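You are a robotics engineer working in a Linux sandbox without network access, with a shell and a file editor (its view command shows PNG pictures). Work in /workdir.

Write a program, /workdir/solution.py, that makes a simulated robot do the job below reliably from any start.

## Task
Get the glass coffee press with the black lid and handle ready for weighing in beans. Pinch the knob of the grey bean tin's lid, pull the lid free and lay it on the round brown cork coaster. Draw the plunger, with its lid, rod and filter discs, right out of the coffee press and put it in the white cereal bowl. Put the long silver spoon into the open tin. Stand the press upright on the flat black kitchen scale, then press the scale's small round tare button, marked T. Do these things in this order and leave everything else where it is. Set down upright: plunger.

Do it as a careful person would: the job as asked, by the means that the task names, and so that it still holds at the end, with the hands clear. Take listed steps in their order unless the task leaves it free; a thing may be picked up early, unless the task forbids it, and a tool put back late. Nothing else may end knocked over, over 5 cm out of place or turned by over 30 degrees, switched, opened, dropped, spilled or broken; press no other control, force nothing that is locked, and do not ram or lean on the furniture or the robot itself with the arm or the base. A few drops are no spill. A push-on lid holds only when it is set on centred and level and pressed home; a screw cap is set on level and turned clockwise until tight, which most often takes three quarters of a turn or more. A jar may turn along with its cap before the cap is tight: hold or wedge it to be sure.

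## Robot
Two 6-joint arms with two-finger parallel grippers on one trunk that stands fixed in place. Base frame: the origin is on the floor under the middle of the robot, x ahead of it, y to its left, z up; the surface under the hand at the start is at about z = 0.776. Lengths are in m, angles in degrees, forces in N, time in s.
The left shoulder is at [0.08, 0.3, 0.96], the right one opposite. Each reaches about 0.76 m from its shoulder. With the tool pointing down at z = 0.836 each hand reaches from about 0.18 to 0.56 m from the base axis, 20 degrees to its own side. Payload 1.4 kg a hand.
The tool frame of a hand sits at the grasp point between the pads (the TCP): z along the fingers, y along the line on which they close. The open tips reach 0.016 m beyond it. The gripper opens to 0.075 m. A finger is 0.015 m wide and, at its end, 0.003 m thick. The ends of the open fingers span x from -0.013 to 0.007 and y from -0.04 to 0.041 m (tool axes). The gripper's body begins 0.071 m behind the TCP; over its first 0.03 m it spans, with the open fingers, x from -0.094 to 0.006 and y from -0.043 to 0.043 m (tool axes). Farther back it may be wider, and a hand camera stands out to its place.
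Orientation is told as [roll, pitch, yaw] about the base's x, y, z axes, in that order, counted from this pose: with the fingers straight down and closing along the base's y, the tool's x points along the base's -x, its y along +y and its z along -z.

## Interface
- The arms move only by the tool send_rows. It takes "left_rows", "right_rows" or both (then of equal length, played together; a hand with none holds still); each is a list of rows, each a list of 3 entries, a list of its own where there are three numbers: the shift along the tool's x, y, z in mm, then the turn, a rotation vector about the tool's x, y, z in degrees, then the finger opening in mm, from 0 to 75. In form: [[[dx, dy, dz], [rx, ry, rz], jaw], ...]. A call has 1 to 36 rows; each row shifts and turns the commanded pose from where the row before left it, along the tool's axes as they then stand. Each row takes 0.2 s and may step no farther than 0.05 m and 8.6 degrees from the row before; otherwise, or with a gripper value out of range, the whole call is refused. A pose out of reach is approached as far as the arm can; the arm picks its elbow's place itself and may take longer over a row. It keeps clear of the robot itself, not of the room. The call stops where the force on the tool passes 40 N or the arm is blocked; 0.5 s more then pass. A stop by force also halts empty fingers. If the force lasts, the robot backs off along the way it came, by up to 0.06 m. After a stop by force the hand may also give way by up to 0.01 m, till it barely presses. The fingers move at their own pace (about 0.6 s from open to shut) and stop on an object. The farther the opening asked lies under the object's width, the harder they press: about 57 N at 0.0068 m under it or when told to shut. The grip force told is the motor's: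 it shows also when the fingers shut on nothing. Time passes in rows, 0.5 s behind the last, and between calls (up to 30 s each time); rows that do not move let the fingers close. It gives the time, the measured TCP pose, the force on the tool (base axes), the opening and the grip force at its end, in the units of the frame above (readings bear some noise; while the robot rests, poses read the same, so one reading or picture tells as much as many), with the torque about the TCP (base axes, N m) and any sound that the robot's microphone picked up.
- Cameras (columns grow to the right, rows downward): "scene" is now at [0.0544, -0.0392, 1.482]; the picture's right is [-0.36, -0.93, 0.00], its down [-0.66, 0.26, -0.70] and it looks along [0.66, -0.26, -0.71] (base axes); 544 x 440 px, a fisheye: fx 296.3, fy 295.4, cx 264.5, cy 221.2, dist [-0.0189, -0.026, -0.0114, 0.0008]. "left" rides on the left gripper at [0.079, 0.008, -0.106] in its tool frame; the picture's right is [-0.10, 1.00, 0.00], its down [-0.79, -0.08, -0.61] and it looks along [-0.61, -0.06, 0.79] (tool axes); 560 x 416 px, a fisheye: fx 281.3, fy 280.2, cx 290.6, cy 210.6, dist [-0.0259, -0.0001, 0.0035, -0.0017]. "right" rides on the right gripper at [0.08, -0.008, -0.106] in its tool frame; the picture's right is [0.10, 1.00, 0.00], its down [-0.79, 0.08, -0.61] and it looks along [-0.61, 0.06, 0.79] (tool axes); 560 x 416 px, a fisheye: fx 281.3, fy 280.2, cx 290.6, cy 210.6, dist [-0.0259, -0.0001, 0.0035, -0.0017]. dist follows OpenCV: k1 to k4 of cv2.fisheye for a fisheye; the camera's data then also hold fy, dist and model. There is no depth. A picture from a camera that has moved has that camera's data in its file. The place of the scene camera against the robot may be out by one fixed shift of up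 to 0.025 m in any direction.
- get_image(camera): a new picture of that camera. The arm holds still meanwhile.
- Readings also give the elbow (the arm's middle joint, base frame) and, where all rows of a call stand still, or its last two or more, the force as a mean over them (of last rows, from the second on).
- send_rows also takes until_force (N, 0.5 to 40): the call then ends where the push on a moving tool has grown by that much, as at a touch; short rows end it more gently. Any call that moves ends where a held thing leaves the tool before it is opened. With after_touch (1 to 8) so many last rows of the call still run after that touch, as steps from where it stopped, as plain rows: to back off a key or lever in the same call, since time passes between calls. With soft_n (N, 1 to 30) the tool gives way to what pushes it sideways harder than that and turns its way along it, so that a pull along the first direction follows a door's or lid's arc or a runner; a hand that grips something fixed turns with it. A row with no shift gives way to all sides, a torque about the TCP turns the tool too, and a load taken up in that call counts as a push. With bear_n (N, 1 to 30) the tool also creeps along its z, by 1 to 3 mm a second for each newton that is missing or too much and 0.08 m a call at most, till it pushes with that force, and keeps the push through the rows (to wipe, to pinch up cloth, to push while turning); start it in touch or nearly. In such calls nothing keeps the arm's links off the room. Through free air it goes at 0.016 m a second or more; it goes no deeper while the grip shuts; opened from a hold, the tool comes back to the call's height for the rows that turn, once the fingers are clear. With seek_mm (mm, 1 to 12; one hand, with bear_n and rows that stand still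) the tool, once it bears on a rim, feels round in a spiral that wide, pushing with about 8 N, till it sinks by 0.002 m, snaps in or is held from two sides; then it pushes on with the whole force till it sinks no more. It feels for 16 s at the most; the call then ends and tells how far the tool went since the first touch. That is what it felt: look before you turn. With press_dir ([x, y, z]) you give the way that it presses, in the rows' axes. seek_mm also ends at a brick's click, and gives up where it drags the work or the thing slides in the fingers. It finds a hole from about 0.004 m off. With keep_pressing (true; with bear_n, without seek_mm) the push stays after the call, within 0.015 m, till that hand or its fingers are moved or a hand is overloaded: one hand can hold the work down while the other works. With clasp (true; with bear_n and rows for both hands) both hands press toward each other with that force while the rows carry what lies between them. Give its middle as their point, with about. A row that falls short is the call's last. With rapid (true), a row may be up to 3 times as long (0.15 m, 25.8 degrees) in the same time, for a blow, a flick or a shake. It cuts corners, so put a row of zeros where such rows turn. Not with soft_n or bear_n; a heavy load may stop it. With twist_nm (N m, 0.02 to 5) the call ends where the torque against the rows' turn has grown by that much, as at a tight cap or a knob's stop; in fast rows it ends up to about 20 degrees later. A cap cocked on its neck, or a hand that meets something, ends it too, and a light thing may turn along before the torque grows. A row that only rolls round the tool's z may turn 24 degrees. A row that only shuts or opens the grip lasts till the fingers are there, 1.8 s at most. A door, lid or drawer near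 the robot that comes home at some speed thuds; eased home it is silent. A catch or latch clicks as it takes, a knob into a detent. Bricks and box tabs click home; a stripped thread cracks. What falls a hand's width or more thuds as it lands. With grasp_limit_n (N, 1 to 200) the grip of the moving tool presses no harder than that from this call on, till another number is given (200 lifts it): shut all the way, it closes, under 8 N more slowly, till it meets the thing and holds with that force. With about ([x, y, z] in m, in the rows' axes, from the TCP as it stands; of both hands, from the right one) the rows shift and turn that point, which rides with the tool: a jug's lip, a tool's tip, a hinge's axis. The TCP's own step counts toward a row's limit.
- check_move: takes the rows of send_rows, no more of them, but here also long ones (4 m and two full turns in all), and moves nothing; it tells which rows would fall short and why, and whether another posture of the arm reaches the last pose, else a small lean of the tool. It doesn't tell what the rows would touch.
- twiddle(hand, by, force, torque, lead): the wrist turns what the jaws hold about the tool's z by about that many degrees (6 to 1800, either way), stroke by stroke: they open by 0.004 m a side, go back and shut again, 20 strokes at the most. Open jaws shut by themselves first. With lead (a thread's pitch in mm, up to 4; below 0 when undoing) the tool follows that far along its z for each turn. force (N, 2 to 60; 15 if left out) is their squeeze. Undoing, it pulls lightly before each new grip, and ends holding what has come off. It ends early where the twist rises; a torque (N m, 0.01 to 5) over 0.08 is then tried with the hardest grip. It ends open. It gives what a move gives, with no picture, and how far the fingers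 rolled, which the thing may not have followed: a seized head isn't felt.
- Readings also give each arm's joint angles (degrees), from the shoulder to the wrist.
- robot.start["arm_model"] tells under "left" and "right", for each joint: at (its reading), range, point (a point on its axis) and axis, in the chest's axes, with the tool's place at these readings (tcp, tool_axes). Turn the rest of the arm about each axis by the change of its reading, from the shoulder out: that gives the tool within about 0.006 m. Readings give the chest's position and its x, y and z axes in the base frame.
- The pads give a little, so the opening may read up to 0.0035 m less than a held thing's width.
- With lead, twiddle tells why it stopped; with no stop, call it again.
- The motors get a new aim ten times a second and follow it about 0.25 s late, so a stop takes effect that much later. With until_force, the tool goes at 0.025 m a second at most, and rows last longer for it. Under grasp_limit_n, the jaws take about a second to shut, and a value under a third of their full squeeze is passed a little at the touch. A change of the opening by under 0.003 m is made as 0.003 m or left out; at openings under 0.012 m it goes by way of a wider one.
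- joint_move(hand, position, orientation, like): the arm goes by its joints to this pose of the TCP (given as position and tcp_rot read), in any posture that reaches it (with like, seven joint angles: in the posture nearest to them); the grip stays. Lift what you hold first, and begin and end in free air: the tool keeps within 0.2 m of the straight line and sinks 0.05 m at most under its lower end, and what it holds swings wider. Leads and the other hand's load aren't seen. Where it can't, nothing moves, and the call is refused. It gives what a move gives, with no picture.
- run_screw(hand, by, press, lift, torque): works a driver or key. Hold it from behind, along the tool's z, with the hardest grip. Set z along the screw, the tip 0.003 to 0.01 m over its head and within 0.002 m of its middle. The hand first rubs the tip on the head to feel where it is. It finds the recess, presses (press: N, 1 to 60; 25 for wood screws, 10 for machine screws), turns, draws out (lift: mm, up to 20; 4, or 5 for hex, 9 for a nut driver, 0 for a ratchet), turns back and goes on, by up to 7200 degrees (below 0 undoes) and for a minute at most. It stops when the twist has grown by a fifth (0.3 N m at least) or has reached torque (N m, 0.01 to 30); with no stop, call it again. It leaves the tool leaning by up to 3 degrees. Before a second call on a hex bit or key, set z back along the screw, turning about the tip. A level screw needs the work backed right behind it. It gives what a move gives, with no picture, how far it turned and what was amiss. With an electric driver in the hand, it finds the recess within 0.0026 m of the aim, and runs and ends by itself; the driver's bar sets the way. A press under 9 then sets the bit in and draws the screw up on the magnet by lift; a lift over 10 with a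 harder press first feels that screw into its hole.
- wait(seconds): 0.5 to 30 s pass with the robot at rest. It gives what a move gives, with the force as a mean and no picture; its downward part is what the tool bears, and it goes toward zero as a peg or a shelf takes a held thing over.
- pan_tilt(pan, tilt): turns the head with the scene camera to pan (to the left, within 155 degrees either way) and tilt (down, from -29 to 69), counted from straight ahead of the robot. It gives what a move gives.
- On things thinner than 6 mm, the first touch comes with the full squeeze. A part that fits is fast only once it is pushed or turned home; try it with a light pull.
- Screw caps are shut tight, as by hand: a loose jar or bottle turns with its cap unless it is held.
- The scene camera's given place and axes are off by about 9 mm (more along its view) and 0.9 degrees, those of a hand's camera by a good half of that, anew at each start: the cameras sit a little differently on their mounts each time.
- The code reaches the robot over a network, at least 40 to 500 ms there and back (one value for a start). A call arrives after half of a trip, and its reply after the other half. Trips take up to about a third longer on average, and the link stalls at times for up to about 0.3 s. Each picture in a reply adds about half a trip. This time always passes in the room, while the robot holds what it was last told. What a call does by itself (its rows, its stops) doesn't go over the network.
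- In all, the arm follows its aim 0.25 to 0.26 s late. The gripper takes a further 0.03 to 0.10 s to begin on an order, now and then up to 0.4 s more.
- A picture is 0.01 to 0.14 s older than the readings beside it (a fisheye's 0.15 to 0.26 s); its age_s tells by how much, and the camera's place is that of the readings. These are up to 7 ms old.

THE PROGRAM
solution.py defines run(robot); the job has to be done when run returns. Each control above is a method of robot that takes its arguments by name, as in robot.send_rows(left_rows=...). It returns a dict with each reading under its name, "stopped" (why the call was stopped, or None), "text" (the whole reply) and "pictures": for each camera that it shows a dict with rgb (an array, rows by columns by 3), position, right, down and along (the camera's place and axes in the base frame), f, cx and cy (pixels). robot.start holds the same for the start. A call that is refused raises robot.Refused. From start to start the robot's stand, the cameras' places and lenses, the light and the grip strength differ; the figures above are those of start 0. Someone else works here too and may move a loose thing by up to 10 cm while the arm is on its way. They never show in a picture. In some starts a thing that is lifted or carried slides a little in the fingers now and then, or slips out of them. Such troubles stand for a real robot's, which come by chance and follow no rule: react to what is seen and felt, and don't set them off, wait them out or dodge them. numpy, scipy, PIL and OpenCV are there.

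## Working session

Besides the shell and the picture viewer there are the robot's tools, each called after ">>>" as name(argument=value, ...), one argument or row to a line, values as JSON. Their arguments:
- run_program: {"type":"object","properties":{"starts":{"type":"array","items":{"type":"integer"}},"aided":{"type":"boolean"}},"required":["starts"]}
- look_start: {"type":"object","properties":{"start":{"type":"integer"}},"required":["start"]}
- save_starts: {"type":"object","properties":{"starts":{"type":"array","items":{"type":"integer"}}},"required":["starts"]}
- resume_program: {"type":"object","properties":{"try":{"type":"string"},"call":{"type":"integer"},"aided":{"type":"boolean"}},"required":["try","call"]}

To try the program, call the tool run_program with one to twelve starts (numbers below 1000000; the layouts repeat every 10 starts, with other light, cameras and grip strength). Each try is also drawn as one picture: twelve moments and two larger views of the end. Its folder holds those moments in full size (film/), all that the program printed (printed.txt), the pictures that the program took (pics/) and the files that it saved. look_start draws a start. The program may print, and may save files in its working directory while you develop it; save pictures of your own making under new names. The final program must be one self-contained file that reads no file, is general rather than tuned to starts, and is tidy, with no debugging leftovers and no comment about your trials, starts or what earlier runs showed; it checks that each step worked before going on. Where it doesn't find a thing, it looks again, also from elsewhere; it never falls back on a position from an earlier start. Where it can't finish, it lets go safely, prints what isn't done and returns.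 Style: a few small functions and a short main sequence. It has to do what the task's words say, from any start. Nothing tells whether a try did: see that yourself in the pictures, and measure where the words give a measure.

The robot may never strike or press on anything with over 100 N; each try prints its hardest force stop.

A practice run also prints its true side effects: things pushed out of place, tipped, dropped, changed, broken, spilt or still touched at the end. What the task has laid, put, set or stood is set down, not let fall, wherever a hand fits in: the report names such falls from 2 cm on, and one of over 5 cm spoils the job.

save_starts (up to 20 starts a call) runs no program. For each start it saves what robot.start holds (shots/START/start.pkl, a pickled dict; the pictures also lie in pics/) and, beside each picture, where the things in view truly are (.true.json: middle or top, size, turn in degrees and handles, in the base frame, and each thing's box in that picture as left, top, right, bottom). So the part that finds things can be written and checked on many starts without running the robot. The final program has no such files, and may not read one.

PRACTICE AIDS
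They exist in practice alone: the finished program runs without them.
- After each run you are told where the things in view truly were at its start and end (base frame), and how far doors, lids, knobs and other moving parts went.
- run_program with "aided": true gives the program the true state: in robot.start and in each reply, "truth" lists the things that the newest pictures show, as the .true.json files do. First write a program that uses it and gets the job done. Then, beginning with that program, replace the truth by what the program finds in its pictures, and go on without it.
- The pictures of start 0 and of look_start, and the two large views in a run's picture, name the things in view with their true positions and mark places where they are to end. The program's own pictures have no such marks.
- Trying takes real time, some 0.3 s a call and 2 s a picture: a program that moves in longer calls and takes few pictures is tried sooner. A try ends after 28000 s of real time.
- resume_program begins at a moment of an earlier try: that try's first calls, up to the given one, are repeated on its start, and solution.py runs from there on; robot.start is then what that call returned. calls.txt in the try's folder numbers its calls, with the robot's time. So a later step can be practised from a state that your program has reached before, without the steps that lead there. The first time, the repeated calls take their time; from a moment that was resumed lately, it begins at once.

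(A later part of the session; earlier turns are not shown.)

```bash
cd /workdir; cat src/p5_rig.py src/p6_job.py
```

```text
# ---------------------------------------------------------------- moving and looking

STIFFNESS = np.array([80, 80, 80, 10.5, 10.5, 10.5])  # N m for each radian that a joint gives way
FRICTION = np.radians([0.22, 0.6, 0.45, 0.55, 0.35, 0.35])  # how far a joint trails its aim
SLOW, STEADY, BRISK = 0.007, 0.018, 0.035  # m a row
PARKINGS = np.radians([[-50, -14, 98, 66, 90, 0], [10, -45, 100, 85, 90, 0], [-110, -14, 98, 66, 90, 0]])
PEERING = np.radians([45, 35, 80, 55, 100])  # all joints but the first, with the hand's camera looking straight down


class Rig:
    """Drives the robot in true poses, making up for its soft joints."""

    def __init__(self, robot):
        self.robot, self.readings, self.world = robot, robot.start, World(robot.start)
        self.aim = dict(self.world.joints)
        self.jaw = dict.fromkeys(SIDE, 75)
        self.load = dict.fromkeys(SIDE, (0.0, np.zeros(3)))
        self.parkings, self.refuge, self.origin = list(PARKINGS), dict(self.aim), None

    def call(self, control, **arguments):
        try:
            self.readings = getattr(self.robot, control)(**arguments)
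        except self.robot.Refused as refusal:
            raise Trouble(f"{control} was refused: {refusal}") from refusal
        self.world.joints = {hand: solve_joints(hand, read_pose(self.readings, hand)) for hand in SIDE}

    def sag(self, hand, q):
        """What has to be added to the joints' aims for them to bear the hand's load."""
        weight, point = self.load[hand]
        heights = np.array([apply(links(hand, q + step)[-1], point)[2] for step in 1e-5 * np.eye(7, 6)])
        return weight * (heights[:6] - heights[6]) / 1e-5 / STIFFNESS

    def play(self, hand, aims, rest=0):
        """Sends one row for each of these joint aims, and then some rows that stand still."""
        aims = [self.aim[hand], *np.clip(aims, JOINT_MIN - np.radians([0, 0, 5, 0, 0, 0]), JOINT_MAX)]
        poses = [links(hand, q)[-1] for q in aims + aims[-1:] * rest]
        twists = [to_twist(inverse(a) @ b) for a, b in zip(poses, poses[1:])]
        rows = [[(1000 * twist[:3]).tolist(), np.degrees(twist[3:]).tolist(), self.jaw[hand]] for twist in twists]
        for done in range(0, len(rows), 36):
            self.call("send_rows", **{hand + "_rows": rows[done:done + 36]})
            stop = self.readings["stopped"] or next((key for key in self.readings if "out of reach" in key), None)
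            if stop:
                self.aim[hand] = self.world.joints[hand] + self.sag(hand, self.world.joints[hand])
                raise Trouble(stop)
        self.aim[hand] = aims[-1]

    def follow(self, hand, path, pace):
        """Goes along a joint path, with the aims ahead of it by the friction and the sag."""
        q, aims = self.world.joints[hand], []
        lead = np.clip(self.aim[hand] - self.sag(hand, q) - q, -2.5 * FRICTION, 2.5 * FRICTION)
        for goal in path:
            marks = [links(hand, mark)[-1] for mark in np.linspace(q, goal, 9)]
            count = 8 * np.max([np.divide(gap(a, b), (pace, 6.0)) for a, b in zip(marks, marks[1:])])
            for step in np.diff(np.linspace(q, goal, int(np.ceil(count - 0.01)) + 1), axis=0):
                q, lead = q + step, lead + np.clip(FRICTION * np.sign(step) - lead, -2 * abs(step), 2 * abs(step))
                aims.append(q + lead + self.sag(hand, q))
        if aims:
            self.play(hand, [(self.aim[hand] + aims[0]) / 2, *aims], rest=1)

    def nudge(self, hand, change):
        count = int(abs(change).max() / 0.025) + 2
        self.play(hand, np.linspace(self.aim[hand], self.aim[hand] + change, count)[1:], rest=1)

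    def steer(self, hand, motion):
        """Moves the tool's aim, and so keeps up its push on what it touches; a stretched arm stops short."""
        change = solve_joints(hand, motion @ links(hand, self.aim[hand])[-1]) - self.aim[hand]
        self.nudge(hand, change / max(abs(change).max() / 0.09, 1))

    def move(self, hand, pose, pace=SLOW):
        """Moves the tool in a straight line."""
        path = [self.world.joints_for(hand, mark) for mark in line(self.world.pose(hand), pose, 0.9 * pace)]
        self.follow(hand, path, pace)

    def settle(self, hand, pose):
        """Corrects what is left of the way to a pose in free air."""
        for _ in range(3):
            if gap(self.world.pose(hand), pose)[0] > 0.003:
                self.nudge(hand, np.clip(self.world.joints_for(hand, pose) - self.world.joints[hand], -0.03, 0.03))

    def bear(self, hand, weight, point=None):
        """Takes up a weight (N; below zero it presses down) at a point of the tool's frame."""
        q = self.world.joints[hand]
        before = self.sag(hand, q)
        self.load[hand] = weight, self.load[hand][1] if point is None else point
        self.nudge(hand, self.sag(hand, q) - before)

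    def set_jaw(self, hand, opening):
        self.jaw[hand] = opening
        self.play(hand, [self.aim[hand]], rest=3)
        return self.readings[hand + "_width"]

    def travel(self, hand, goal):
        route = Space(self.world, hand, self.jaw[hand]).route(self.world.joints[hand], goal)
        self.follow(hand, route, STEADY if self.world.riders(hand) else BRISK)

    def swing(self, hand, posture):
        """Folds an empty arm up, high over the counter, and only then turns it to a folded posture."""
        if abs(self.world.joints[hand] - posture).max() > 0.05:
            self.travel(hand, np.r_[self.world.joints[hand][0], posture[1:]])
            pose = links(hand, posture)[-1]
            angles = Rotation.from_matrix((pose @ inverse(pointing(0, 0)))[:3, :3]).as_euler("xyz", degrees=True)
            self.call("joint_move", hand=hand, position=pose[:3, 3].tolist(), orientation=angles.tolist(),
                      like=np.insert(np.degrees(posture), 2, 0).tolist())
            self.aim[hand] = posture

    def assume(self, hand, posture):
        """Takes an arm to a posture by any free way."""
        if not self.world.riders(hand) and abs(posture[0] - self.world.joints[hand][0]) > 0.4:
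            self.swing(hand, np.r_[posture[0], PARKINGS[0][1:]])
        self.travel(hand, posture)

    def reach(self, hand, pose):
        self.assume(hand, np.clip(self.world.joints_for(hand, pose), JOINT_MIN, JOINT_MAX))

    def park(self):
        """Clears the scene camera's view; a hand that holds something goes back over where it took it."""
        for hand in SIDE:
            if self.world.riders(hand):
                self.travel(hand, self.refuge[hand])
            else:
                self.swing(hand, self.parkings[0])

    def picture(self, camera):
        return View(camera, self.robot.get_image(camera=camera)["pictures"][camera], self.readings)

    def look(self, camera, wanted):
        """Refines all that a camera shows. Gives the view, and for each wanted thing in it whether it is in place."""
        world, view = self.world, self.picture(camera)
        if camera in SIDE:
            world.age(camera)
            if self.jaw[camera]:
                world.observe(view, [camera])
        shown = world.in_view(view)
        seen = world.observe(view, shown)
        for name in (*wanted, *world.riders(camera)):
            if name in shown and name not in seen:
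                world.loosen(name, {"counter": sliding(name, 8), camera: SLIPPED}.get(world.holder[name], DROPPED))
                seen = seen + world.observe(view, [name])
        return view, {name: name in seen for name in wanted if name in shown}


# ---------------------------------------------------------------- the chores

HEADINGS = range(0, 360, 15)


def all_round(seat, step=10):
    return [spin(2, np.radians(turn)) @ seat for turn in range(0, 360, step)]


def spoon_grip(along, pitch, lean):
    """Across the raised part of the handle, with the fingertips just off the counter."""
    grip = shift(*spoon_handle(along)[0]) @ spin(0, np.radians(lean)) @ pointing(180, pitch) @ shift(0.001)
    lowest = min(apply(grip, points)[:, 2].min() for points, _ in gripper(0.009)[:4])
    return shift(y=0.01 * grip[1, 2]) @ backed(grip, (lowest - 0.001) / grip[2, 2])


def pinched_spoon(seat, width):
    """The pads centre the spoon's handle and roll it till they lie on its edges or, at a small width, on its faces."""
    handle = shift(*spoon_handle(-0.02)[0]) @ spin(1, -0.16)
    held = seat @ handle
    axis = held[:3, 2 if width < 0.004 else 1]
    turn = unit(np.cross(axis, [0, axis[1], 0])) * np.arccos(min(abs(axis[1]), 1))
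    return shift(held[0, 3], 0, 0.008) @ from_twist([0, 0, 0, *turn]) @ shift(*-held[:3, 3]) @ seat


def leaning_spoon(roll):
    """The spoon's pose in the tin, with its bowl down."""
    return shift(0.026, 0, 0.012) @ spin(1, np.radians(59)) @ spin(0, np.radians(roll)) @ shift(-0.094, 0, -0.008)


LID = Chore("lid", "coaster",
            grips=[(abs(tilt - 25) / 60, pointing(heading, tilt) @ shift(0.0015, 0, -0.007))
                   for heading in HEADINGS for tilt in range(5, 70, 10)],
            seats=[(0, seat) for seat in all_round(PLACES["lid"][1])],
            opening=50, widths=(0.015, 0.026), rise=0.045, hover=0.03, weight=0.7, leeway=0.02)
PLUNGER = Chore("plunger", "bowl",
                grips=[(abs(tilt - 55) / 60, pointing(heading, tilt) @ shift(0.004))
                       for heading in HEADINGS for tilt in range(35, 110, 10)],
                seats=[(0, seat) for seat in all_round(PLACES["plunger"][1])],
                opening=60, widths=(0.023, 0.035), rise=0.178, hover=0.075, weight=1.3, leeway=0.035)
SPOON = Chore("spoon", "tin",
              grips=[(cost * (1 + (pitch / 40) ** 2 + (lean / 30) ** 2), spoon_grip(along, pitch, lean))
                     for cost, along in ((1, -0.02), (1.5, -0.035))
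                     for pitch in range(-20, 41, 10) for lean in range(-55, 56, 5)],
              seats=[(abs(roll) / 100, seat) for roll in range(-90, 91, 30) for seat in all_round(leaning_spoon(roll), 15)],
              opening=32, widths=(0.0004, 0.016), rise=0.035, hover=0.11, weight=0.3, leeway=0.03, slant=0.5)
BY_HANDLE = [(cost, shift(0.097, 0, height) @ pointing(heading, tilt) @ shift(z=0.002))
             for heading in (-90, 90) for cost, tilt, height in ((0, 72, 0.083), (0.3, 80, 0.098))]
BY_RIM = [(5 + tilt / 60, grip) for heading in (-90, 90) for tilt in (10, 25, 40, 55)
          for grip in all_round(shift(0.046, 0, 0.168) @ pointing(heading, tilt), 15)[3:-2]]
PRESS = Chore("press", "scale",
              grips=BY_HANDLE + BY_RIM,
              seats=[(short * 60 + (abs(turn + 60) < 45), shift(y=-short) @ PLACES["press"][1] @ spin(2, np.radians(turn)))
                     for short in (0, 0.01, 0.02) for turn in range(-180, 180, 10)],
              opening=44, widths=(0.001, 0.022), rise=0.045, hover=0.025, weight=4.1, leeway=0.02)


# ---------------------------------------------------------------- finding and checking

SOLIDS = ("press", "scale", "tin", "coaster", "bowl", "lid", "plunger")


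def survey(rig, wanted):
    """Makes sure where these things are, with the head and the arms elsewhere if need be. Gives the last view."""
    world, in_place = rig.world, {}
    for glance in np.repeat([0, 30, -30, 70, -70], len(PARKINGS)):
        rig.park()
        x, y, _ = sum((world.pose(name)[:3, 3] for name in world.things), np.array([0.01, 0, 0]))
        rig.call("pan_tilt", pan=float(np.clip(np.degrees(np.arctan2(y, x)) + glance, -150, 150)), tilt=52)
        loose = [name for name in SOLIDS if world.holder.get(name) not in SIDE]
        view, verdicts = rig.look("scene", loose)
        in_place.update(verdicts)
        for name in loose:
            if not in_place.get(name, name in world.holder) and locate(world, view, name):
                in_place.update(dict.fromkeys([name, *world.riders(name)], True))
        lost = [name for name in SOLIDS if not world.known(name) or (name in wanted and not in_place.get(name, True))]
        if not lost:
            return view
        rig.parkings.append(rig.parkings.pop(0))
    for name in set(lost) & set(NESTS):
        world.forget(NESTS[name][0])
    raise Trouble("can't find the " + " or the ".join(lost))


def find_spoon(rig):
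    """The spoon hardly shows from afar, so the hands' cameras sweep the counter for it. Gives what it is on or in."""
    world, tin = rig.world, rig.world.pose("tin")[:3, 3]
    hands = sorted(SIDE, key=lambda hand: np.linalg.norm(tin - shoulder(hand)))
    for turns, hand in itertools.product([(-56, -42, -28, -14), (-84, -70, 0, 14)], hands):
        rig.jaw[hand], sightings, in_tin = 15, [], False
        for turn in turns:
            rig.assume(hand, np.r_[np.radians(np.clip(turn - SIDE[hand] * bearing(hand, tin), -140, 45)), PEERING])
            view = rig.look(hand, [])[0]
            sightings.append(sight_spoon(world, view))
            in_tin = in_tin or spoon_in_tin(world, view)
        rig.park()
        if note_spoon(world, *max(sightings, key=first)):
            return "counter"
        if in_tin:
            return "tin"
    raise Trouble("can't find the spoon")


def confirm(rig, cameras, name):
    """Looks at a thing again, and breaks the step off if it isn't where it was."""
    world, verdicts = rig.world, []
    for camera in cameras:
        view, in_place = rig.look(camera, [name])
        verdicts += in_place.values()
        if name == "spoon":
            verdicts.append(note_spoon(world, *SpoonSearch(world, view).sideways(world.pose(name))))
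    if verdicts and not any(verdicts):
        raise Trouble(f"the {name} isn't where it was")


def is_done(rig, view, chore):
    world = rig.world
    if chore is SPOON:
        return spoon_in_tin(world, view) or find_spoon(rig) == "tin"
    seat = world.seat(chore.thing)
    return (world.holder[chore.thing] == chore.place and tilt_of(seat) < 10
            and min(gap(seat, goal)[0] for _, goal in chore.seats) < chore.leeway)


# ---------------------------------------------------------------- handling

GIVE = 0.004  # how much closer than planned the hand may come to things once it has had a good look


def close_in(rig, hand, name, grip):
    """Nears a tool pose on a thing, looking at the thing on the way."""
    world = rig.world
    stand = world.holder[name] if name in NESTS and world.holder[name] == NESTS[name][0] else name
    space = Space(world, hand, rig.jaw[hand])
    far = [distance for distance in (0.13, 0.1, 0.075) if space.cost([backed(world.pose(name) @ grip, distance)]) < 3]
    for distance in (*far[:1], STANDOFF):
        rig.reach(hand, backed(world.pose(name) @ grip, distance))
        world.loosen(stand, sliding(stand, 2))
        confirm(rig, [hand], stand)
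    if Space(world, hand, 0, [name, world.holder[name]]).cost([world.pose(name) @ grip], GIVE) == np.inf:
        raise Trouble(f"this grip doesn't reach the {name}")


def let_go(rig, hand, opening):
    """Takes the strain off the arm, opens the fingers little by little and backs away."""
    rig.load[hand] = 0.0, np.zeros(3)
    rig.nudge(hand, rig.world.joints[hand] - rig.aim[hand])
    width = max(1000 * rig.readings[hand + "_width"], 12)
    for stage in (width + 0.5, width + 4, max(opening, width + 4)):
        rig.set_jaw(hand, min(stage, 75))
    rig.move(hand, backed(rig.world.pose(hand)))


def scoop(rig, hand, tool):
    """Rests the fingertips on the counter; of slanting fingers the lower one slides in under the spoon's handle."""
    across = rig.world.pose("spoon")[:3, 1]
    rig.bear(hand, -2.5, FINGERTIP)
    rig.steer(hand, shift(*0.018 * (across @ tool[:3, 2]) * across))


def bed_in(rig, hand):
    """Circles with the held thing, so that it slides down into the hollow that it is pressed on."""
    aim, turns = links(hand, rig.aim[hand])[-1], np.linspace(0, 6 * np.pi, 25)[1:]
    offsets = 0.009 * np.sin(turns / 6) * [np.cos(turns), np.sin(turns)]
    rig.play(hand, [solve_joints(hand, shift(x, y) @ aim) for x, y in offsets.T], rest=1)


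def stand_plumb(rig, hand):
    """The plunger swivels in the bowl and stands only if it is plumb, so its top is swung over the bowl's middle.
    To the hand's camera it seems 4 mm nearer than it is."""
    world = rig.world
    rig.bear(hand, -2.5)
    for _ in range(5):
        bed_in(rig, hand)
        world.loosen("plunger", spread(1, 3))
        rig.look(hand, [])
        top = apply(world.pose("plunger"), 0.07 * UP) + 0.004 * world.pose(hand)[:3, 2]
        pivot = apply(world.pose("bowl"), 0.065 * UP)
        turn = np.cross(unit(top - pivot), UP)
        if np.linalg.norm(turn) < np.radians(1):
            return
        rig.steer(hand, shift(*pivot) @ from_twist([0, 0, 0, *np.clip(turn, -0.06, 0.06)]) @ shift(*-pivot))


def check_hold(rig, chore):
    """Breaks the step off if the thing has slipped out of the fingers."""
    hand = rig.world.holder.get(chore.thing)
    if hand in SIDE and rig.set_jaw(hand, 0) < 0.7 * chore.widths[0]:
        rig.world.forget(chore.thing)
        let_go(rig, hand, chore.opening)
        raise Trouble(f"the {chore.thing} slipped")


def pick_up(rig, chore, missed):
    world, name = rig.world, chore.thing
    hand, grip = best_grip(world, chore, missed)
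    rig.jaw[hand] = chore.opening
    close_in(rig, hand, name, grip)
    tool = world.pose(name) @ grip
    rig.move(hand, tool)
    if chore is SPOON:
        scoop(rig, hand, tool)
    else:
        rig.settle(hand, tool)
    width = rig.set_jaw(hand, 0)
    if not chore.widths[0] < width < chore.widths[1]:
        missed.append((hand, grip))
        let_go(rig, hand, chore.opening)
        raise Trouble(f"the fingers missed the {name}")
    raised, rig.origin = shift(z=chore.rise) @ world.pose(hand), (world.holder[name], world.seat(name))
    seat = inverse(world.pose(hand)) @ world.pose(name)
    world.put(name, hand, pinched_spoon(seat, width) if chore is SPOON else seat, spread(2, 1.5))
    rig.refuge[hand] = world.joints_for(hand, raised)
    rig.bear(hand, chore.weight, world.seat(name)[:3, 3])
    rig.move(hand, raised)
    check_hold(rig, chore)
    rig.look(hand, [])


def set_down(rig, chore):
    """Lowers the held thing onto its place and lets go; false if the place is out of reach or the way down is blocked."""
    world, name = rig.world, chore.thing
    hand = world.holder[name]
    cost, seat = best_seat(Space(world, hand, 0, [name]), chore, inverse(world.seat(name)), GIVE)
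    if cost == np.inf:
        return False

    def above(height):
        return chore.lifted(world.pose(chore.place) @ seat, height) @ inverse(world.seat(name))

    rig.reach(hand, above(chore.hover))
    world.loosen(name, spread(2, 1.5))
    confirm(rig, [hand, "scene"], chore.place)
    rig.move(hand, above(chore.hover))
    rig.move(hand, above(0.012))
    if world.pose(hand)[2, 3] > above(0.035)[2, 3]:
        rig.move(hand, above(chore.hover))
        return False
    rig.settle(hand, above(0.012))
    rig.move(hand, above(-0.003))
    if chore.place == "bowl":
        stand_plumb(rig, hand)
    rig.bear(hand, 0.0)
    world.put(name, chore.place, seat, spread([4, 4, 1], [1, 1, 3]))
    let_go(rig, hand, chore.opening)
    rig.look(hand, [name])
    return True


def put_back(rig, chore):
    place, seat = rig.origin
    set_down(rig, replace(chore, place=place, seats=[(0, seat)], hover=chore.rise))


# ---------------------------------------------------------------- the job

def transfer(rig, chore, missed):
    """One go at moving a thing to its place; true once it is seen there."""
    check_hold(rig, chore)
    view = survey(rig, [chore.thing, chore.place])
    if rig.world.holder.get(chore.thing) not in SIDE:
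        if is_done(rig, view, chore):
            return True
        pick_up(rig, chore, missed)
    if not set_down(rig, chore):
        put_back(rig, chore)
    return False


def tare(rig, chore, missed):
    """One go at the tare button, with a push that grows till it clicks; true once the scale shows zero."""
    world = rig.world
    survey(rig, ["scale"])
    spaces = {hand: Space(world, hand, 0, ["scale"]) for hand in SIDE}
    touches = [(abs(tilt - 30) / 60, shift(*BUTTON) @ pointing(heading, tilt) @ shift(*-FINGERTIP))
               for heading in HEADINGS for tilt in range(15, 56, 5)]
    scale = world.pose("scale")
    cost, hand, touch = min(((cost + spaces[hand].cost([scale @ touch, backed(scale @ touch)]), hand, touch)
                             for hand in SIDE for cost, touch in touches), key=first)
    if cost == np.inf:
        raise Trouble("the tare button is out of reach")
    rig.jaw[hand] = 0
    close_in(rig, hand, "scale", touch)
    tool = world.pose("scale") @ touch
    rig.move(hand, shift(z=0.01) @ tool)
    rig.settle(hand, shift(z=0.01) @ tool)
    rig.move(hand, shift(z=-0.003) @ tool)
    heard = rig.readings.get("heard", "")
    for force in (4, 8, 15, 26):
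        rig.bear(hand, -force, FINGERTIP)
        if "click" in heard + rig.readings.get("heard", ""):
            break
    rig.bear(hand, 0.0)
    rig.move(hand, shift(z=0.01) @ backed(tool))
    return shows_zero(world, rig.look(hand, ["scale"])[0])


def persist(rig, step, chore):
    """Repeats a step till it is seen to have worked; tells what went wrong if it never does."""
    missed = []
    for _ in range(8):
        try:
            if step(rig, chore, missed):
                return None
            reason = "the result doesn't look right"
        except Trouble as trouble:
            reason = str(trouble)
    return reason


def get_ready(rig):
    for name, (holder, seat) in NESTS.items():
        rig.world.put(name, holder, seat, SEATED)
    for hand in SIDE:
        with suppress(Trouble):
            rig.move(hand, shift(z=0.15) @ rig.world.pose(hand) @ spin(1, -0.2), BRISK)


def stand_clear(rig, chore):
    """Puts back what is still held, and parks the arms."""
    for _ in range(3):
        with suppress(Trouble):
            if chore and rig.world.holder.get(chore.thing) in SIDE:
                put_back(rig, chore)
            return rig.park()


STEPS = [("laying the tin's lid on the coaster", transfer, LID), ("standing the plunger in the bowl", transfer, PLUNGER),
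         ("putting the spoon in the tin", transfer, SPOON), ("standing the press on the scale", transfer, PRESS),
         ("taring the scale", tare, None)]


def run(robot):
    rig = Rig(robot)
    get_ready(rig)
    for done, (_, step, chore) in enumerate(STEPS):
        reason = persist(rig, step, chore)
        if reason:
            print(f"Not done ({reason}):", "; ".join(words for words, _, _ in STEPS[done:]))
            break
    stand_clear(rig, chore)
```

```bash
cd /workdir; cat src/p1_geometry.py src/p4_plan.py
```

```text
"""Gets a coffee press ready for weighing in beans.

Things are found by fitting their outlines to the pictures. The same fits calibrate the arms and the
cameras, so all poses below are true poses (4 x 4, base frame, metres) unless called readings.
"""
import copy
import itertools
import operator
from contextlib import suppress
from dataclasses import dataclass, replace

import cv2
import numpy as np
from scipy.spatial.transform import Rotation

SIDE = {"left": 1, "right": -1}
UP = np.array([0.0, 0.0, 1.0])
first = operator.itemgetter(0)


class Trouble(Exception):
    """A step did not go as planned."""


# ---------------------------------------------------------------- poses and arm geometry

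UPPER_ARM, FOREARM, WRIST, ELBOW_CRANK = 0.264, 0.2522, 0.074, np.radians(13.76)
HAND = np.array([0.044, 0.0, 0.1664])
JOINT_MIN = np.radians([-148, -88, 24, -88, 2, -118])
JOINT_MAX = np.radians([173, 118, 175, 88, 178, 118])


def shift(x=0.0, y=0.0, z=0.0):
    pose = np.eye(4)
    pose[:3, 3] = x, y, z
    return pose


def spin(axis, angle):
    """Turn about the x (0), y (1) or z (2) axis, in radians."""
    pose, i, j = np.eye(4), (axis + 1) % 3, (axis + 2) % 3
    pose[i, i] = pose[j, j] = np.cos(angle)
    pose[j, i] = np.sin(angle)
    pose[i, j] = -pose[j, i]
    return pose


def from_twist(twist):
    pose = shift(*twist[:3])
    pose[:3, :3] = cv2.Rodrigues(np.array(twist[3:], float))[0]
    return pose


def to_twist(pose):
    return np.r_[pose[:3, 3], Rotation.from_matrix(pose[:3, :3]).as_rotvec()]


def inverse(pose):
    return np.linalg.inv(pose)


def apply(pose, points):
    return np.asarray(points) @ pose[:3, :3].T + pose[:3, 3]


def unit(vectors):
    return vectors / (np.linalg.norm(vectors, axis=-1, keepdims=True) + 1e-12)


def gap(a, b):
    """Distance (m) and angle (degrees) between two poses."""
    cosine = (np.sum(a[:3, :3] * b[:3, :3]) - 1) / 2
    return np.linalg.norm(a[:3, 3] - b[:3, 3]), np.degrees(np.arccos(np.clip(cosine, -1, 1)))


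def tilt_of(pose):
    return np.degrees(np.arccos(np.clip(pose[2, 2], -1, 1)))


def pointing(heading, tilt, roll=0.0):
    """Tool orientation: fingers raised by tilt from straight down toward heading, then rolled (degrees)."""
    return spin(2, np.radians(heading)) @ spin(1, np.radians(180 - tilt)) @ spin(2, np.radians(roll))


def line(a, b, step=0.02, turn=6.0):
    """Poses along the straight way from a (left out) to b."""
    distance, angle = gap(a, b)
    count, twist = int(max(distance / step, angle / turn)) + 1, to_twist(inverse(a) @ b)
    return [a @ from_twist(twist * (i + 1) / count) for i in range(count)]


def shoulder(hand):
    return np.array([0.06, 0.3 * SIDE[hand], 0.96])


def bearing(hand, point):
    x, y = point[:2] - shoulder(hand)[:2]
    return np.degrees(np.arctan2(y, x))


def links(hand, q):
    """Frames of the shoulder, the elbow, the two wrist joints and the tool."""
    side = SIDE[hand]
    upper = shift(*shoulder(hand)) @ spin(2, -side * q[0]) @ shift(0.02) @ spin(1, q[1])
    fore = upper @ shift(z=UPPER_ARM) @ spin(1, q[2] - ELBOW_CRANK)
    pitch = fore @ shift(z=FOREARM) @ spin(1, q[3] + ELBOW_CRANK)
    yaw = pitch @ shift(z=WRIST) @ spin(0, -side * (q[4] - np.pi / 2))
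    return upper, fore, pitch, yaw, yaw @ spin(2, -side * q[5]) @ shift(*HAND)


def solve_joints(hand, pose):
    """Joint angles for a tool pose; the elbow comes out straight where it is out of reach."""
    side = SIDE[hand]
    wrist = apply(pose, -HAND) - shoulder(hand)
    heading = np.arctan2(wrist[1], wrist[0])
    axes = spin(2, -heading) @ pose
    yaw, pitch = np.arcsin(np.clip(axes[1, 2], -1, 1)), np.arctan2(axes[0, 2], axes[2, 2]) % (2 * np.pi)
    rest = spin(0, yaw) @ spin(1, -pitch) @ axes
    out, up = np.hypot(*wrist[:2]) - 0.02 - WRIST * np.sin(pitch), wrist[2] - WRIST * np.cos(pitch)
    span = np.hypot(out, up)
    bend = np.arccos(np.clip((span ** 2 - UPPER_ARM ** 2 - FOREARM ** 2) / (2 * UPPER_ARM * FOREARM), -1, 1))
    lean = np.arctan2(out, up) - np.arctan2(FOREARM * np.sin(bend), UPPER_ARM + FOREARM * np.cos(bend))
    return np.array([-side * heading, lean, bend + ELBOW_CRANK, pitch - lean - bend - ELBOW_CRANK,
                     np.pi / 2 + side * yaw, -side * np.arctan2(rest[1, 0], rest[0, 0])])


# ---------------------------------------------------------------- shapes: lists of (convex points, tone)

DARK, LIGHT, BROWN, GREY, UNSEEN = range(5)


def lathe(profile, x=0.0, y=0.0, widen=1.0):
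    """Points of a round solid from (radius, height) pairs, all given in mm."""
    angle = np.linspace(0, 2 * np.pi, 48, endpoint=False)
    rings = [np.c_[x + r * np.cos(angle), y + widen * r * np.sin(angle), np.full(48, z)] for r, z in profile]
    return np.vstack(rings) / 1000


def slab(width, depth, corner, heights, x=0.0, y=0.0):
    ring = [(corner, z) for z in heights]
    return np.vstack([lathe(ring, x + i * (width / 2 - corner), y + j * (depth / 2 - corner))
                      for i in (-1, 1) for j in (-1, 1)])


def tube(path, radius, width):
    angle = np.linspace(-1.4, 1.4, 7)
    balls = [lathe(zip(radius * np.cos(angle), z + radius * np.sin(angle)), x, 0, width / radius)[::3] for x, z in path]
    return [np.vstack(pair) for pair in zip(balls, balls[1:])]


def gripper(opening):
    tip = [(5.5, 0, 17.7), (5.5, 3.5, 17.7), (-10.3, 0, 10), (6, 0, -10.2), (6, 8.1, -10.2), (-48.7, 2.8, -30), (0, 0, -30)]
    root = [(6, 8.1, -10.2), (0, 0, -10.2), (6, 24, -48), (6, 24, -78), (6, 0, -78), (-48.7, 2.8, -30),
            (-94, 2.8, -52), (-94, 0, -78), (-94, 20, -78)]
    fingers = [(np.array(part) / 1000 + [0, opening / 2, 0]) * [1, side, 1] for side in (-1, 1) for part in (tip, root)]
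    return [(part, DARK) for part in fingers + [slab(100, 96, 1, [-60, -150], x=-44)]]


# The lid and the plunger have their origin in the knob, all other things in the middle of their foot.
SHAPES = {
    "coaster": [(lathe([(50, 0), (50, 6)]), BROWN)],
    "tin": [(lathe([(45.5, 0), (45.5, 90)]), GREY)],
    "lid": [(lathe([(6, -5), (10.6, -2), (10.6, 2.6), (8, 4.5)]), BROWN), (lathe([(5, -13), (5, -5)]), BROWN),
            (lathe([(48, -38.5), (48, -23.5), (42, -17.5), (5, -13)]), GREY)],
    "plunger": [(lathe([(5, -11), (14.3, -5.7), (15.3, 6), (10, 9.5)]), DARK),
                (lathe([(48.6, -42.3), (48.6, -31), (42, -27), (3, -25)]), DARK), (lathe([(43.5, -58), (43.5, -42)]), DARK),
                (lathe([(2, -180), (2, -120), (2, -58)]), UNSEEN), (lathe([(43, -193), (43, -180)]), UNSEEN)],
    "press": [(lathe([(46, 0), (49, 4), (49, 48.2)]), DARK), (lathe([(48.8, 127.2), (48.8, 148.7)]), DARK),
              *((part, DARK) for part in tube([(50, 141.4), (81, 141.4), (92, 136.4), (97, 125.4),
                                               (97, 58.7), (92, 47.7), (81, 42.7), (50, 42.7)], 6.8, 10.1)),
              (lathe([(47, 48), (47, 90), (47, 173)]), UNSEEN)],
    "bowl": [(lathe([(28.5, 0), (46.2, 12), (61.3, 28), (71.2, 48), (74.9, 66), (73.9, 68)]), LIGHT)],
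    "scale": [(slab(62.6, 25.7, 0.1, [18], y=-85), LIGHT), (slab(170, 220, 20.5, [2.4, 18]), DARK)],
    "spoon": [(lathe([(12, 0), (30, 12)], x=64, widen=0.65), GREY), (slab(128, 12, 5, [0, 16], x=-30), GREY)],
}
FOOT = {"lid": 0.039, "plunger": 0.193}
BUTTON = np.array([0.055, -0.086, 0.020])
FINGERTIP = np.array([0.003, 0.0, 0.0165])


def spoon_handle(along):
    """Points on the middle line of the spoon's handle, which rises toward the bowl."""
    return np.c_[along, 0 * along, np.interp(along, [-0.075, 0.018], [0.0015, 0.0165])]


# ---------------------------------------------------------------- planning

STANDOFF = 0.045
DECK = [[0.06, y, 0.1, 0, 0.88] for y in np.linspace(-0.33, 0.33, 13)]
ARM_BASES = [[*shoulder(hand)[:2], 0.065, 0, 1.0] for hand in SIDE]


def cylinder(points):
    """The upright cylinder (x, y, radius, bottom, top) around some points."""
    low, high = points.min(0), points.max(0)
    middle = (low + high)[:2] / 2
    return [*middle, np.linalg.norm(points[:, :2] - middle, axis=1).max(), low[2], high[2]]


class Space:
    """Where one arm can go with what it holds, past the robot, the counter and all things but the spared ones."""

    def __init__(self, world, hand, opening, spared=()):
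        self.world, self.hand = world, hand
        self.offsets, self.drift = world.mean[world.slots[hand + " joints"]], world.drift(hand, world.mean)
        cylinders = [[0, 0, 9, 0, world.counter], *DECK, *ARM_BASES]
        carried = [(a + b) / 2 for points, _ in gripper(opening / 1000)[:4]
                   for a, b in itertools.combinations_with_replacement(points, 2)]
        for name in set(world.things) - set(spared):
            if world.holder[name] == hand:
                carried += [apply(world.seat(name), points[::4]) for points, _ in SHAPES[name]]
            else:
                cylinders += [cylinder(apply(world.pose(name), points)) for points, _ in SHAPES[name]]
        self.cylinders, self.points = np.array(cylinders), np.vstack(carried)

    def clearance(self, q):
        points = np.pad(apply(links(self.hand, q + self.offsets)[-1], self.points), ((0, 0), (0, 1)))
        balls = np.vstack([arm_balls(self.hand, q + self.offsets)[3:] + [0, 0, 0, 0.006], points])
        centres = balls[:, None, :3] + self.drift
        beside = np.linalg.norm(centres[..., :2] - self.cylinders[:, :2], axis=2) - self.cylinders[:, 2]
        beyond = np.maximum(self.cylinders[:, 3] - centres[..., 2], centres[..., 2] - self.cylinders[:, 4])
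        distances = np.where(np.minimum(beside, beyond) > 0, np.hypot(beside, beyond), np.maximum(beside, beyond))
        return (distances - balls[:, 3:]).min()

    def cost(self, poses, give=0.0):
        """How awkward the worst of these tool poses is; infinite if one can't be taken, but for some give (m)."""
        worst = 0.0
        for pose in poses:
            q = solve_joints(self.hand, shift(*-self.drift) @ pose) - self.offsets
            room = np.minimum(q - JOINT_MIN, JOINT_MAX - q).min()
            if room < -8 * give or (clearance := self.clearance(q)) < -give:
                return np.inf
            twisted = 0.6 * np.cos(q[4]) ** 2 + 0.1 * q[5] ** 2
            worst = max(worst, 3 * np.exp(-room / 0.15) + np.exp(-clearance / 0.01) + twisted)
        return worst

    def route(self, start, goal):
        """The shortest joint path that keeps clear, by way of raised postures if need be."""
        def detours(q):
            pose = links(self.hand, q)[-1]
            raised = [solve_joints(self.hand, shift(z=height) @ pose) for height in (0.04, 0.08, 0.14, 0.22)]
            leaning = [q - np.radians([0, angle, 0, 0, 0, 0]) for angle in (8, 16, 30)]
            return [q, *np.clip(raised + leaning, JOINT_MIN, JOINT_MAX)]

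        def steps(path):
            for a, b in zip(path, path[1:]):
                yield from np.linspace(a, b, int(np.ceil(abs(b - a).max() / 0.05)) + 1)[1:]

        paths = sorted(([start, a, b, goal] for a in detours(start) for b in detours(goal)),
                       key=lambda path: np.linalg.norm(np.diff(path, axis=0), axis=1).sum())
        at_ends = min(self.clearance(start), self.clearance(goal)) - 0.002
        for needed, path in itertools.product((0.025, 0.008), paths):
            if all(self.clearance(q) > min(needed, at_ends) for q in steps(path)):
                return path[1:]
        raise Trouble(f"there is no free way for the {self.hand} arm")


@dataclass
class Chore:
    """Moving one thing to its place."""
    thing: str
    place: str
    grips: list      # (cost, the tool's pose on the thing)
    seats: list      # (cost, the thing's pose on its place)
    opening: int     # mm, before and after the grip
    widths: tuple    # least and most opening (m) of a good grip
    rise: float      # lift that frees the thing
    hover: float     # height from which it is lowered
    weight: float    # N
    leeway: float    # how far from a seat it may end
    slant: float = 0.0  # how much it advances along its x as it is lowered

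    def lifted(self, pose, height):
        """The thing's pose at some height on its way down to this one."""
        return shift(*-height * self.slant * pose[:2, 0], height) @ pose


def backed(pose, distance=STANDOFF):
    return pose @ shift(z=-distance)


def best_seat(space, chore, grip, give=0.0):
    """The easiest way to set the thing down with this grip: (cost, seat)."""
    place, options = space.world.pose(chore.place), []
    for cost, seat in chore.seats:
        tool, hovering = place @ seat @ grip, chore.lifted(place @ seat, chore.hover) @ grip
        options.append((cost + space.cost([tool, hovering, backed(tool)], give), seat))
    return min(options, key=first)


def best_grip(world, chore, missed):
    """The hand and grip that suit both picking up and setting down, unlike those that have missed."""
    options, least, best, thing = [], np.inf, None, world.pose(chore.thing)
    for hand in SIDE:
        here = Space(world, hand, 1000 * chore.widths[0], [chore.thing, world.holder[chore.thing]])
        there = Space(world, hand, 1000 * chore.widths[0], [chore.thing])
        for cost, grip in chore.grips:
            cost += sum(0.5 for other, old in missed if other == hand and gap(old, grip)[1] < 15)
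            cost += here.cost([thing @ grip, backed(thing @ grip), shift(z=chore.rise) @ thing @ grip])
            options.append((cost, there, grip))
    for cost, there, grip in sorted(options, key=first):
        if cost < least - 0.3 and (total := cost + best_seat(there, chore, grip)[0]) < least:
            least, best = total, (there.hand, grip)
    if best is None:
        raise Trouble(f"no arm reaches both the {chore.thing} and the {chore.place}")
    return best
```

```bash
cd /workdir; cat src/p2_vision.py
```

```text
# ---------------------------------------------------------------- pictures and outlines

def sample(image, pixels):
    return cv2.remap(image, pixels.astype(np.float32), None, cv2.INTER_LINEAR, borderMode=cv2.BORDER_REPLICATE)


def blur(image, width):
    return cv2.GaussianBlur(image, (0, 0), width)


def read_pose(readings, hand):
    pose = shift(*readings[hand + "_position"])
    pose[:3, :3] = Rotation.from_euler("xyz", readings[hand + "_tcp_rot"], degrees=True).as_matrix()
    return pose @ pointing(0, 0)


class View:
    """A fisheye picture with the readings that go with it."""

    def __init__(self, camera, picture, readings):
        self.camera = camera
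        self.focal, self.centre = np.array([picture["f"], picture["fy"]]), np.array([picture["cx"], picture["cy"]])
        self.bend = np.r_[np.array(picture["dist"])[::-1], 1.0]
        self.opening = {hand: readings[hand + "_width"] for hand in SIDE}
        self.mount = shift(*picture["position"])
        self.mount[:3, :3] = Rotation.from_matrix(np.c_[picture["right"], picture["down"], picture["along"]]).as_matrix()
        if camera in SIDE:
            self.mount = inverse(read_pose(readings, camera)) @ self.mount
        rgb = np.asarray(picture["rgb"], np.float32)
        red, green, blue = np.moveaxis(np.log(blur(rgb, 0.7) + 25), 2, 0)
        self.maps = np.dstack([(red + green + blue) / 3, red - blue, (red + blue) / 2 - green])
        offset = (np.dstack(np.indices(red.shape)[::-1]) - self.centre) / self.focal
        self.lit = cv2.erode((np.linalg.norm(offset, axis=2) < 1.02).astype(np.float32), np.ones((5, 5)), borderValue=0)

    def project(self, points):
        """Pixels of points given in the camera's axes."""
        radius = np.hypot(points[..., 0], points[..., 1]) + 1e-12
        angle = np.arctan2(radius, points[..., 2])
        bent = angle * np.polyval(self.bend, np.minimum(angle, 1.2) ** 2)
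        return points[..., :2] * (bent / radius)[..., None] * self.focal + self.centre

    def paint(self, mask, points):
        """Clears the mask where a convex solid (camera's axes) covers the picture."""
        points = points[points[:, 2] > 0.005]
        if len(points) > 2:
            hull = points[cv2.convexHull((points[:, :2] / points[:, 2:]).astype(np.float32), returnPoints=False)[:, 0]]
            rim = np.linspace(hull, np.roll(hull, -1, 0), 6, endpoint=False, axis=1).reshape(-1, 3)
            cv2.fillPoly(mask, [np.round(self.project(rim)).astype(np.int32)], 0)


def outline(shape, eye, count):
    """Points on a shape's outline as seen from eye, with their outward directions and tones."""
    shape = [part for part in shape if part[1] != UNSEEN]
    ahead = unit(np.mean([points.mean(0) for points, _ in shape], 0) - eye)
    across = unit(np.cross(ahead, np.eye(3)[np.argmin(abs(ahead))]))
    axes = np.c_[across, np.cross(ahead, across)]

    def flat(points):
        return (points - eye) @ axes / np.maximum((points - eye) @ ahead, 1e-3)[:, None]

    def outside(spots, hull):
        corners = flat(hull)
        sides, offsets = np.roll(corners, -1, 0) - corners, spots[:, None] - corners
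        return (sides[:, 0] * offsets[..., 1] - sides[:, 1] * offsets[..., 0]).min(1) < 0

    hulls = [p[cv2.convexHull((flat(p) * 1000).astype(np.float32), returnPoints=False)[:, 0]] for p, _ in shape]
    marks = [np.r_[0, np.cumsum(np.linalg.norm(unit(np.roll(h, -1, 0) - eye) - unit(h - eye), axis=1))] for h in hulls]
    step, found = sum(mark[-1] for mark in marks) / count, []
    for i, (hull, mark) in enumerate(zip(hulls, marks)):
        along = np.arange(step / 2, mark[-1], step)
        k = np.searchsorted(mark, along) - 1
        side = (np.roll(hull, -1, 0) - hull)[k]
        points = hull[k] + side * ((along - mark[k]) / (mark[k + 1] - mark[k]))[:, None]
        outward = unit(np.cross(side, points - eye))
        keep, spots = np.ones(len(points), bool), flat(points + outward * 0.001)
        for j, other in enumerate(hulls):
            if j < i or (j > i and shape[j][1] == shape[i][1]):
                keep &= outside(spots, other)
        found.append((points[keep], outward[keep], np.full(keep.sum(), shape[i][1])))
    return [np.concatenate(column) for column in zip(*found)]


def contrast(step, tone):
    """How clearly a step (inside less outside) looks like the edge of that tone; 1 is plain to see."""
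    if tone == GREY:
        return np.hypot(step[..., 0] / 0.05, step[..., 2] / 0.02)
    return step[..., 1] / 0.06 if tone == BROWN else step[..., 0] / (0.06 if tone == LIGHT else -0.08)


def find_edges(view, clear, points, outward, tones, reach):
    """The likeliest edge within reach (px) across each outline point: pixel, normal, weight and whether in view."""
    pixels = view.project(points)
    normals = unit(view.project(points + outward * 1e-4) - pixels)
    offsets = np.arange(-reach - 1.5, reach + 1.6, 0.5)
    spots = pixels[:, None] + normals[:, None] * offsets[:, None]
    values, usable = sample(view.maps, spots), sample(clear, spots) > 0.99
    steps, strength = values[:, :-4] - values[:, 4:], np.zeros((len(points), len(offsets) - 4))
    for tone in set(tones):
        strength[tones == tone] = np.maximum(contrast(steps[tones == tone], tone), 0)
    before, here, after = strength[:, :-2], strength[:, 1:-1], strength[:, 2:]
    peaks = here * (here >= before) * (here > after) * usable[:, :-6] * usable[:, 6:]
    best = np.arange(len(points)), np.argmax(np.tanh(peaks / 1.5) * np.exp(-(offsets[3:-3] / reach) ** 2), 1)
    nudge = (after[best] - before[best]) / np.maximum(2 * here[best] - before[best] - after[best], 1e-6)
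    offset = offsets[3:-3][best[1]] + 0.25 * np.clip(nudge, -1, 1)
    seen = usable[:, len(offsets) // 2 - 3] & usable[:, len(offsets) // 2 + 3]
    return pixels + normals * offset[:, None], normals, np.tanh(peaks[best]) ** 2 * seen, seen


# ---------------------------------------------------------------- what is known of the robot and the counter

def spread(shifts, turns):
    """Standard deviations of a twist, from mm and degrees."""
    return np.r_[np.broadcast_to(shifts, 3) / 1000, np.radians(np.broadcast_to(turns, 3))]


def arm_balls(hand, q):
    """Balls (x, y, z, radius) that cover an arm with its camera, up to the fingers."""
    upper, fore, pitch, yaw, tool = links(hand, q)
    parts = [(upper, [(0, 0, z) for z in (0, 0.07, 0.14, 0.2, 0.264)], 0.052),
             (fore, [(-0.05, 0, 0.03), (-0.04, 0, 0.09), (-0.025, 0, 0.15), (-0.012, 0, 0.2)], 0.045),
             (pitch, [(0, 0, 0), (-0.065, 0, WRIST), (0, 0, WRIST)], 0.042), (yaw, [(0, 0, 0.04)], 0.036),
             (tool, [(-0.02, 0, -0.1), (-0.068, 0, -0.1)], 0.044), (tool, [(0.088, 0, -0.122), (0.05, 0, -0.125)], 0.02)]
    return np.vstack([np.c_[apply(frame, points), np.full(len(points), radius)] for frame, points, radius in parts])


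class World:
    """One Gaussian estimate of the counter's height, the robot's errors and the things' poses."""

    SLACK = spread(2.0, 0.4)

    def __init__(self, readings):
        self.slots, self.mean, self.cov = {}, np.zeros(0), np.zeros((0, 0))
        self.holder, self.base = {}, {}
        self.first = {hand: solve_joints(hand, read_pose(readings, hand)) for hand in SIDE}
        self.joints, self.last_seen = dict(self.first), dict(self.first)
        self.reset("counter", [0.012])
        self.mean[self.slots["counter"]] = 0.775
        self.reset("scene mount", spread([6, 6, 12], 0.7))
        self.reset("scene base", [0.01] * 3)
        for hand in SIDE:
            self.reset(hand + " mount", spread([2.5, 2.5, 6], 0.35))
            self.reset(hand + " base", [0.004] * 3)
            self.reset(hand + " joints", np.radians([0.5, 0.8, 1.5, 3, 2.5, 3.5]))
            self.reset(hand + " slack", self.SLACK)

    def reset(self, name, deviations):
        if name not in self.slots:
            self.slots[name] = np.arange(len(deviations)) + len(self.mean)
            self.mean, self.cov = np.pad(self.mean, (0, len(deviations))), np.pad(self.cov, (0, len(deviations)))
        self.fade(name, 0.0, np.asarray(deviations))

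    def fade(self, name, kept, deviations):
        slot = self.slots[name]
        self.mean[slot] *= kept
        self.cov[slot] *= kept
        self.cov[:, slot] *= kept
        self.loosen(name, deviations * np.sqrt(1 - kept ** 2))

    def loosen(self, name, deviations):
        self.cov[self.slots[name], self.slots[name]] += deviations ** 2

    def put(self, name, holder, seat, deviations):
        """Notes a thing's pose on what carries it: a hand, another thing or the counter."""
        self.holder[name], self.base[name] = holder, seat
        self.reset(name, deviations)

    def supposing(self, *placement):
        trial = copy.deepcopy(self)
        trial.put(*placement)
        return trial

    def forget(self, name):
        self.holder.pop(name, None)

    def known(self, name):
        return name in (*SIDE, "counter") or (name in self.holder and self.known(self.holder[name]))

    def riders(self, name):
        return [other for other, holder in self.holder.items() if holder == name]

    @property
    def things(self):
        return [name for name in self.holder if self.known(name)]

    @property
    def counter(self):
        return self.mean[self.slots["counter"][0]]

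    def drift(self, hand, state):
        """Shift of the whole arm; the joints' errors leave the fingertips in place in the first posture."""
        q = self.first[hand]
        moved = links(hand, q + state[self.slots[hand + " joints"]])[-1] - links(hand, q)[-1]
        return state[self.slots[hand + " base"]] - moved[:3, 3]

    def seat(self, name, state=None):
        return self.base[name] @ from_twist((self.mean if state is None else state)[self.slots[name]])

    def pose(self, name, state=None):
        """Pose of the base, the counter, a hand's tool or a thing."""
        state = self.mean if state is None else state
        if name in SIDE:
            tool = links(name, self.joints[name] + state[self.slots[name + " joints"]])[-1]
            return shift(*self.drift(name, state)) @ tool @ from_twist(state[self.slots[name + " slack"]])
        if name in SHAPES:
            return self.pose(self.holder[name], state) @ self.seat(name, state)
        return shift(z=state[self.slots[name][0]]) if name == "counter" else shift()

    def joints_for(self, hand, pose):
        """The joint readings at which the tool truly has this pose."""
        pose = shift(*-self.drift(hand, self.mean)) @ pose @ from_twist(-self.mean[self.slots[hand + " slack"]])
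        return solve_joints(hand, pose) - self.mean[self.slots[hand + " joints"]]

    def in_camera(self, view, names, state):
        stand = self.pose(view.camera, state) if view.camera in SIDE else shift(*state[self.slots["scene base"]])
        camera = inverse(stand @ view.mount @ from_twist(state[self.slots[view.camera + " mount"]]))
        return [camera @ self.pose(name, state) for name in names]

    def clear_mask(self, view, name=None, spared=()):
        """Where neither the robot nor another thing hides this thing's outline (without one: the counter)."""
        mask = view.lit.copy()
        if name in SIDE:
            return mask
        names = ["base", *SIDE, *self.things]
        poses = dict(zip(names, self.in_camera(view, names, self.mean)))
        ball = lathe([(700, -700), (1000, 0), (700, 700)])[::4]
        for hand in SIDE:
            for points, _ in gripper(view.opening[hand]):
                view.paint(mask, apply(poses[hand], points))
            if hand != view.camera:
                for *centre, radius in arm_balls(hand, self.joints[hand]):
                    view.paint(mask, apply(poses["base"], centre) + ball * radius)
        for other in set(self.things) - {name, *spared}:
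            in_front = name in (None, self.holder[other]) or (
                other != self.holder[name] and np.linalg.norm(poses[other][:3, 3]) < np.linalg.norm(poses[name][:3, 3]))
            for points, tone in SHAPES[other]:
                if (in_front and tone != UNSEEN) or (tone == DARK and name in ("press", "plunger", "scale")):
                    view.paint(mask, apply(poses[other], points))
        return cv2.erode(mask, np.ones((5, 5)))

    def contour(self, view, name, pose):
        eye = inverse(pose)[:3, 3]
        if name not in SIDE:
            return outline(SHAPES[name], eye, 70 + 25 * len(SHAPES[name]))
        points, outward, tones = outline(gripper(view.opening[name])[:4], eye, 300)
        near_tip = (points[:, 2] > -0.042) & (points[:, 0] > -0.048)
        return points[near_tip], outward[near_tip], tones[near_tip]

    def slopes(self, view, names):
        """How each thing's pose in the camera changes with the state."""
        slopes = np.zeros((len(names), 6, len(self.mean)))
        back = [inverse(pose) for pose in self.in_camera(view, names, self.mean)]
        owners = {view.camera, "counter", *names, *(self.holder.get(name) for name in names)}
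        for i in np.concatenate([slot for name, slot in self.slots.items() if name.split()[0] in owners]):
            state = self.mean.copy()
            state[i] += 1e-5
            for k, pose in enumerate(self.in_camera(view, names, state)):
                slopes[k, :, i] = (pose @ back[k])[[0, 1, 2, 2, 0, 1], [3, 3, 3, 1, 2, 0]] / 1e-5
        return slopes

    def align(self, view, masks, slopes, state, reaches):
        """Pulls the outlines onto the edges. Gives the state, its covariance and for each thing
        its matched points, its points in view and the matched share of its weakest tone."""
        names = list(masks)
        contours = [self.contour(view, name, pose) for name, pose in zip(names, self.in_camera(view, names, state))]
        for reach in reaches:
            info, pull, scores = np.zeros_like(self.cov), np.zeros(len(state)), {}
            for name, pose, (points, outward, tones) in zip(names, self.in_camera(view, names, state), contours):
                points = apply(pose, points)
                edges, normals, weights, seen = find_edges(view, masks[name], points, outward @ pose[:3, :3].T, tones, reach)
                misses = ((view.project(points[:, None] + 1e-5 * np.eye(4, 3)) - edges[:, None]) * normals[:, None]).sum(2)
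                miss, gradient = misses[:, 3], (misses[:, :3] - misses[:, 3:]) / 1e-5
                rows = np.c_[gradient, np.cross(points, gradient)] @ slopes[name]
                hits = weights * np.exp(-(miss / 1.5) ** 2)
                weakest = min((hits[tones == tone].sum() + 2) / (seen[tones == tone].sum() + 2) for tone in set(tones))
                scores[name] = hits.sum(), seen.sum(), weakest
                weights = weights / (1 + (miss / (0.6 * reach)) ** 2) ** 2 / (0.6 * reach) ** 2
                info += rows.T @ (rows * weights[:, None])
                pull += rows.T @ (weights * (rows @ (state - self.mean) - miss))
            cov = np.linalg.solve(np.eye(len(state)) + self.cov @ info, self.cov)
            state = self.mean + cov @ pull
        return state, (cov + cov.T) / 2, scores

    def fit(self, view, names):
        """The best alignment of these things from several guesses, as many as the doubt about them calls for."""
        masks = {name: self.clear_mask(view, name) for name in names}
        slopes = dict(zip(names, self.slopes(view, names)))
        doubt = 0.0
        for name, pose in zip(names, self.in_camera(view, names, self.mean)):
            sway = slopes[name][:3] + np.cross(slopes[name][3:].T, pose[:3, 3]).T
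            doubt = max(doubt, np.sqrt(np.trace(sway @ self.cov @ sway.T)) / np.linalg.norm(pose[:3, 3]) * view.focal[0])
        guesses = np.random.default_rng(0).multivariate_normal(self.mean, self.cov, int(min(doubt, 20)), check_valid="ignore")
        reaches = [reach for reach in (20, 14, 14, 10, 10, 7, 7, 5, 4, 3) if reach <= max(1.5 * doubt, 7)]
        tries = [self.align(view, masks, slopes, guess, reaches) for guess in (self.mean, *guesses)]
        firmness = np.linalg.pinv(self.cov, rcond=1e-12, hermitian=True)

        def merit(result):
            change = result[0] - self.mean
            return sum(score[0] for score in result[2].values()) - 0.5 * change @ firmness @ change

        return self.align(view, masks, slopes, max(tries, key=merit)[0], (4, 3, 3))

    def observe(self, view, names):
        """Takes in those of the named things that match the picture, and tells which these are."""
        while names:
            state, cov, scores = self.fit(view, names)
            good = [name for name, (hits, seen, weakest) in scores.items() if hits > max(12, 0.45 * seen) and weakest > 0.3]
            if good == names:
                self.mean, self.cov = state, cov
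                break
            names = good
        return names

    def in_view(self, view):
        """Things of which enough of the outline should show in the picture."""
        names = [name for name in self.things if name != "spoon"]
        shown = []
        for name, pose in zip(names, self.in_camera(view, names, self.mean)):
            if pose[2, 3] > 0:
                pixels = view.project(apply(pose, self.contour(view, name, pose)[0]))
                if sample(self.clear_mask(view, name), pixels[None]).mean() > 0.25:
                    shown.append(name)
        return shown

    def age(self, hand):
        """The arm's small errors change with its posture."""
        self.fade(hand + " slack", np.exp(-np.linalg.norm(self.joints[hand] - self.last_seen[hand]) - 0.03), self.SLACK)
        self.last_seen[hand] = self.joints[hand]
```

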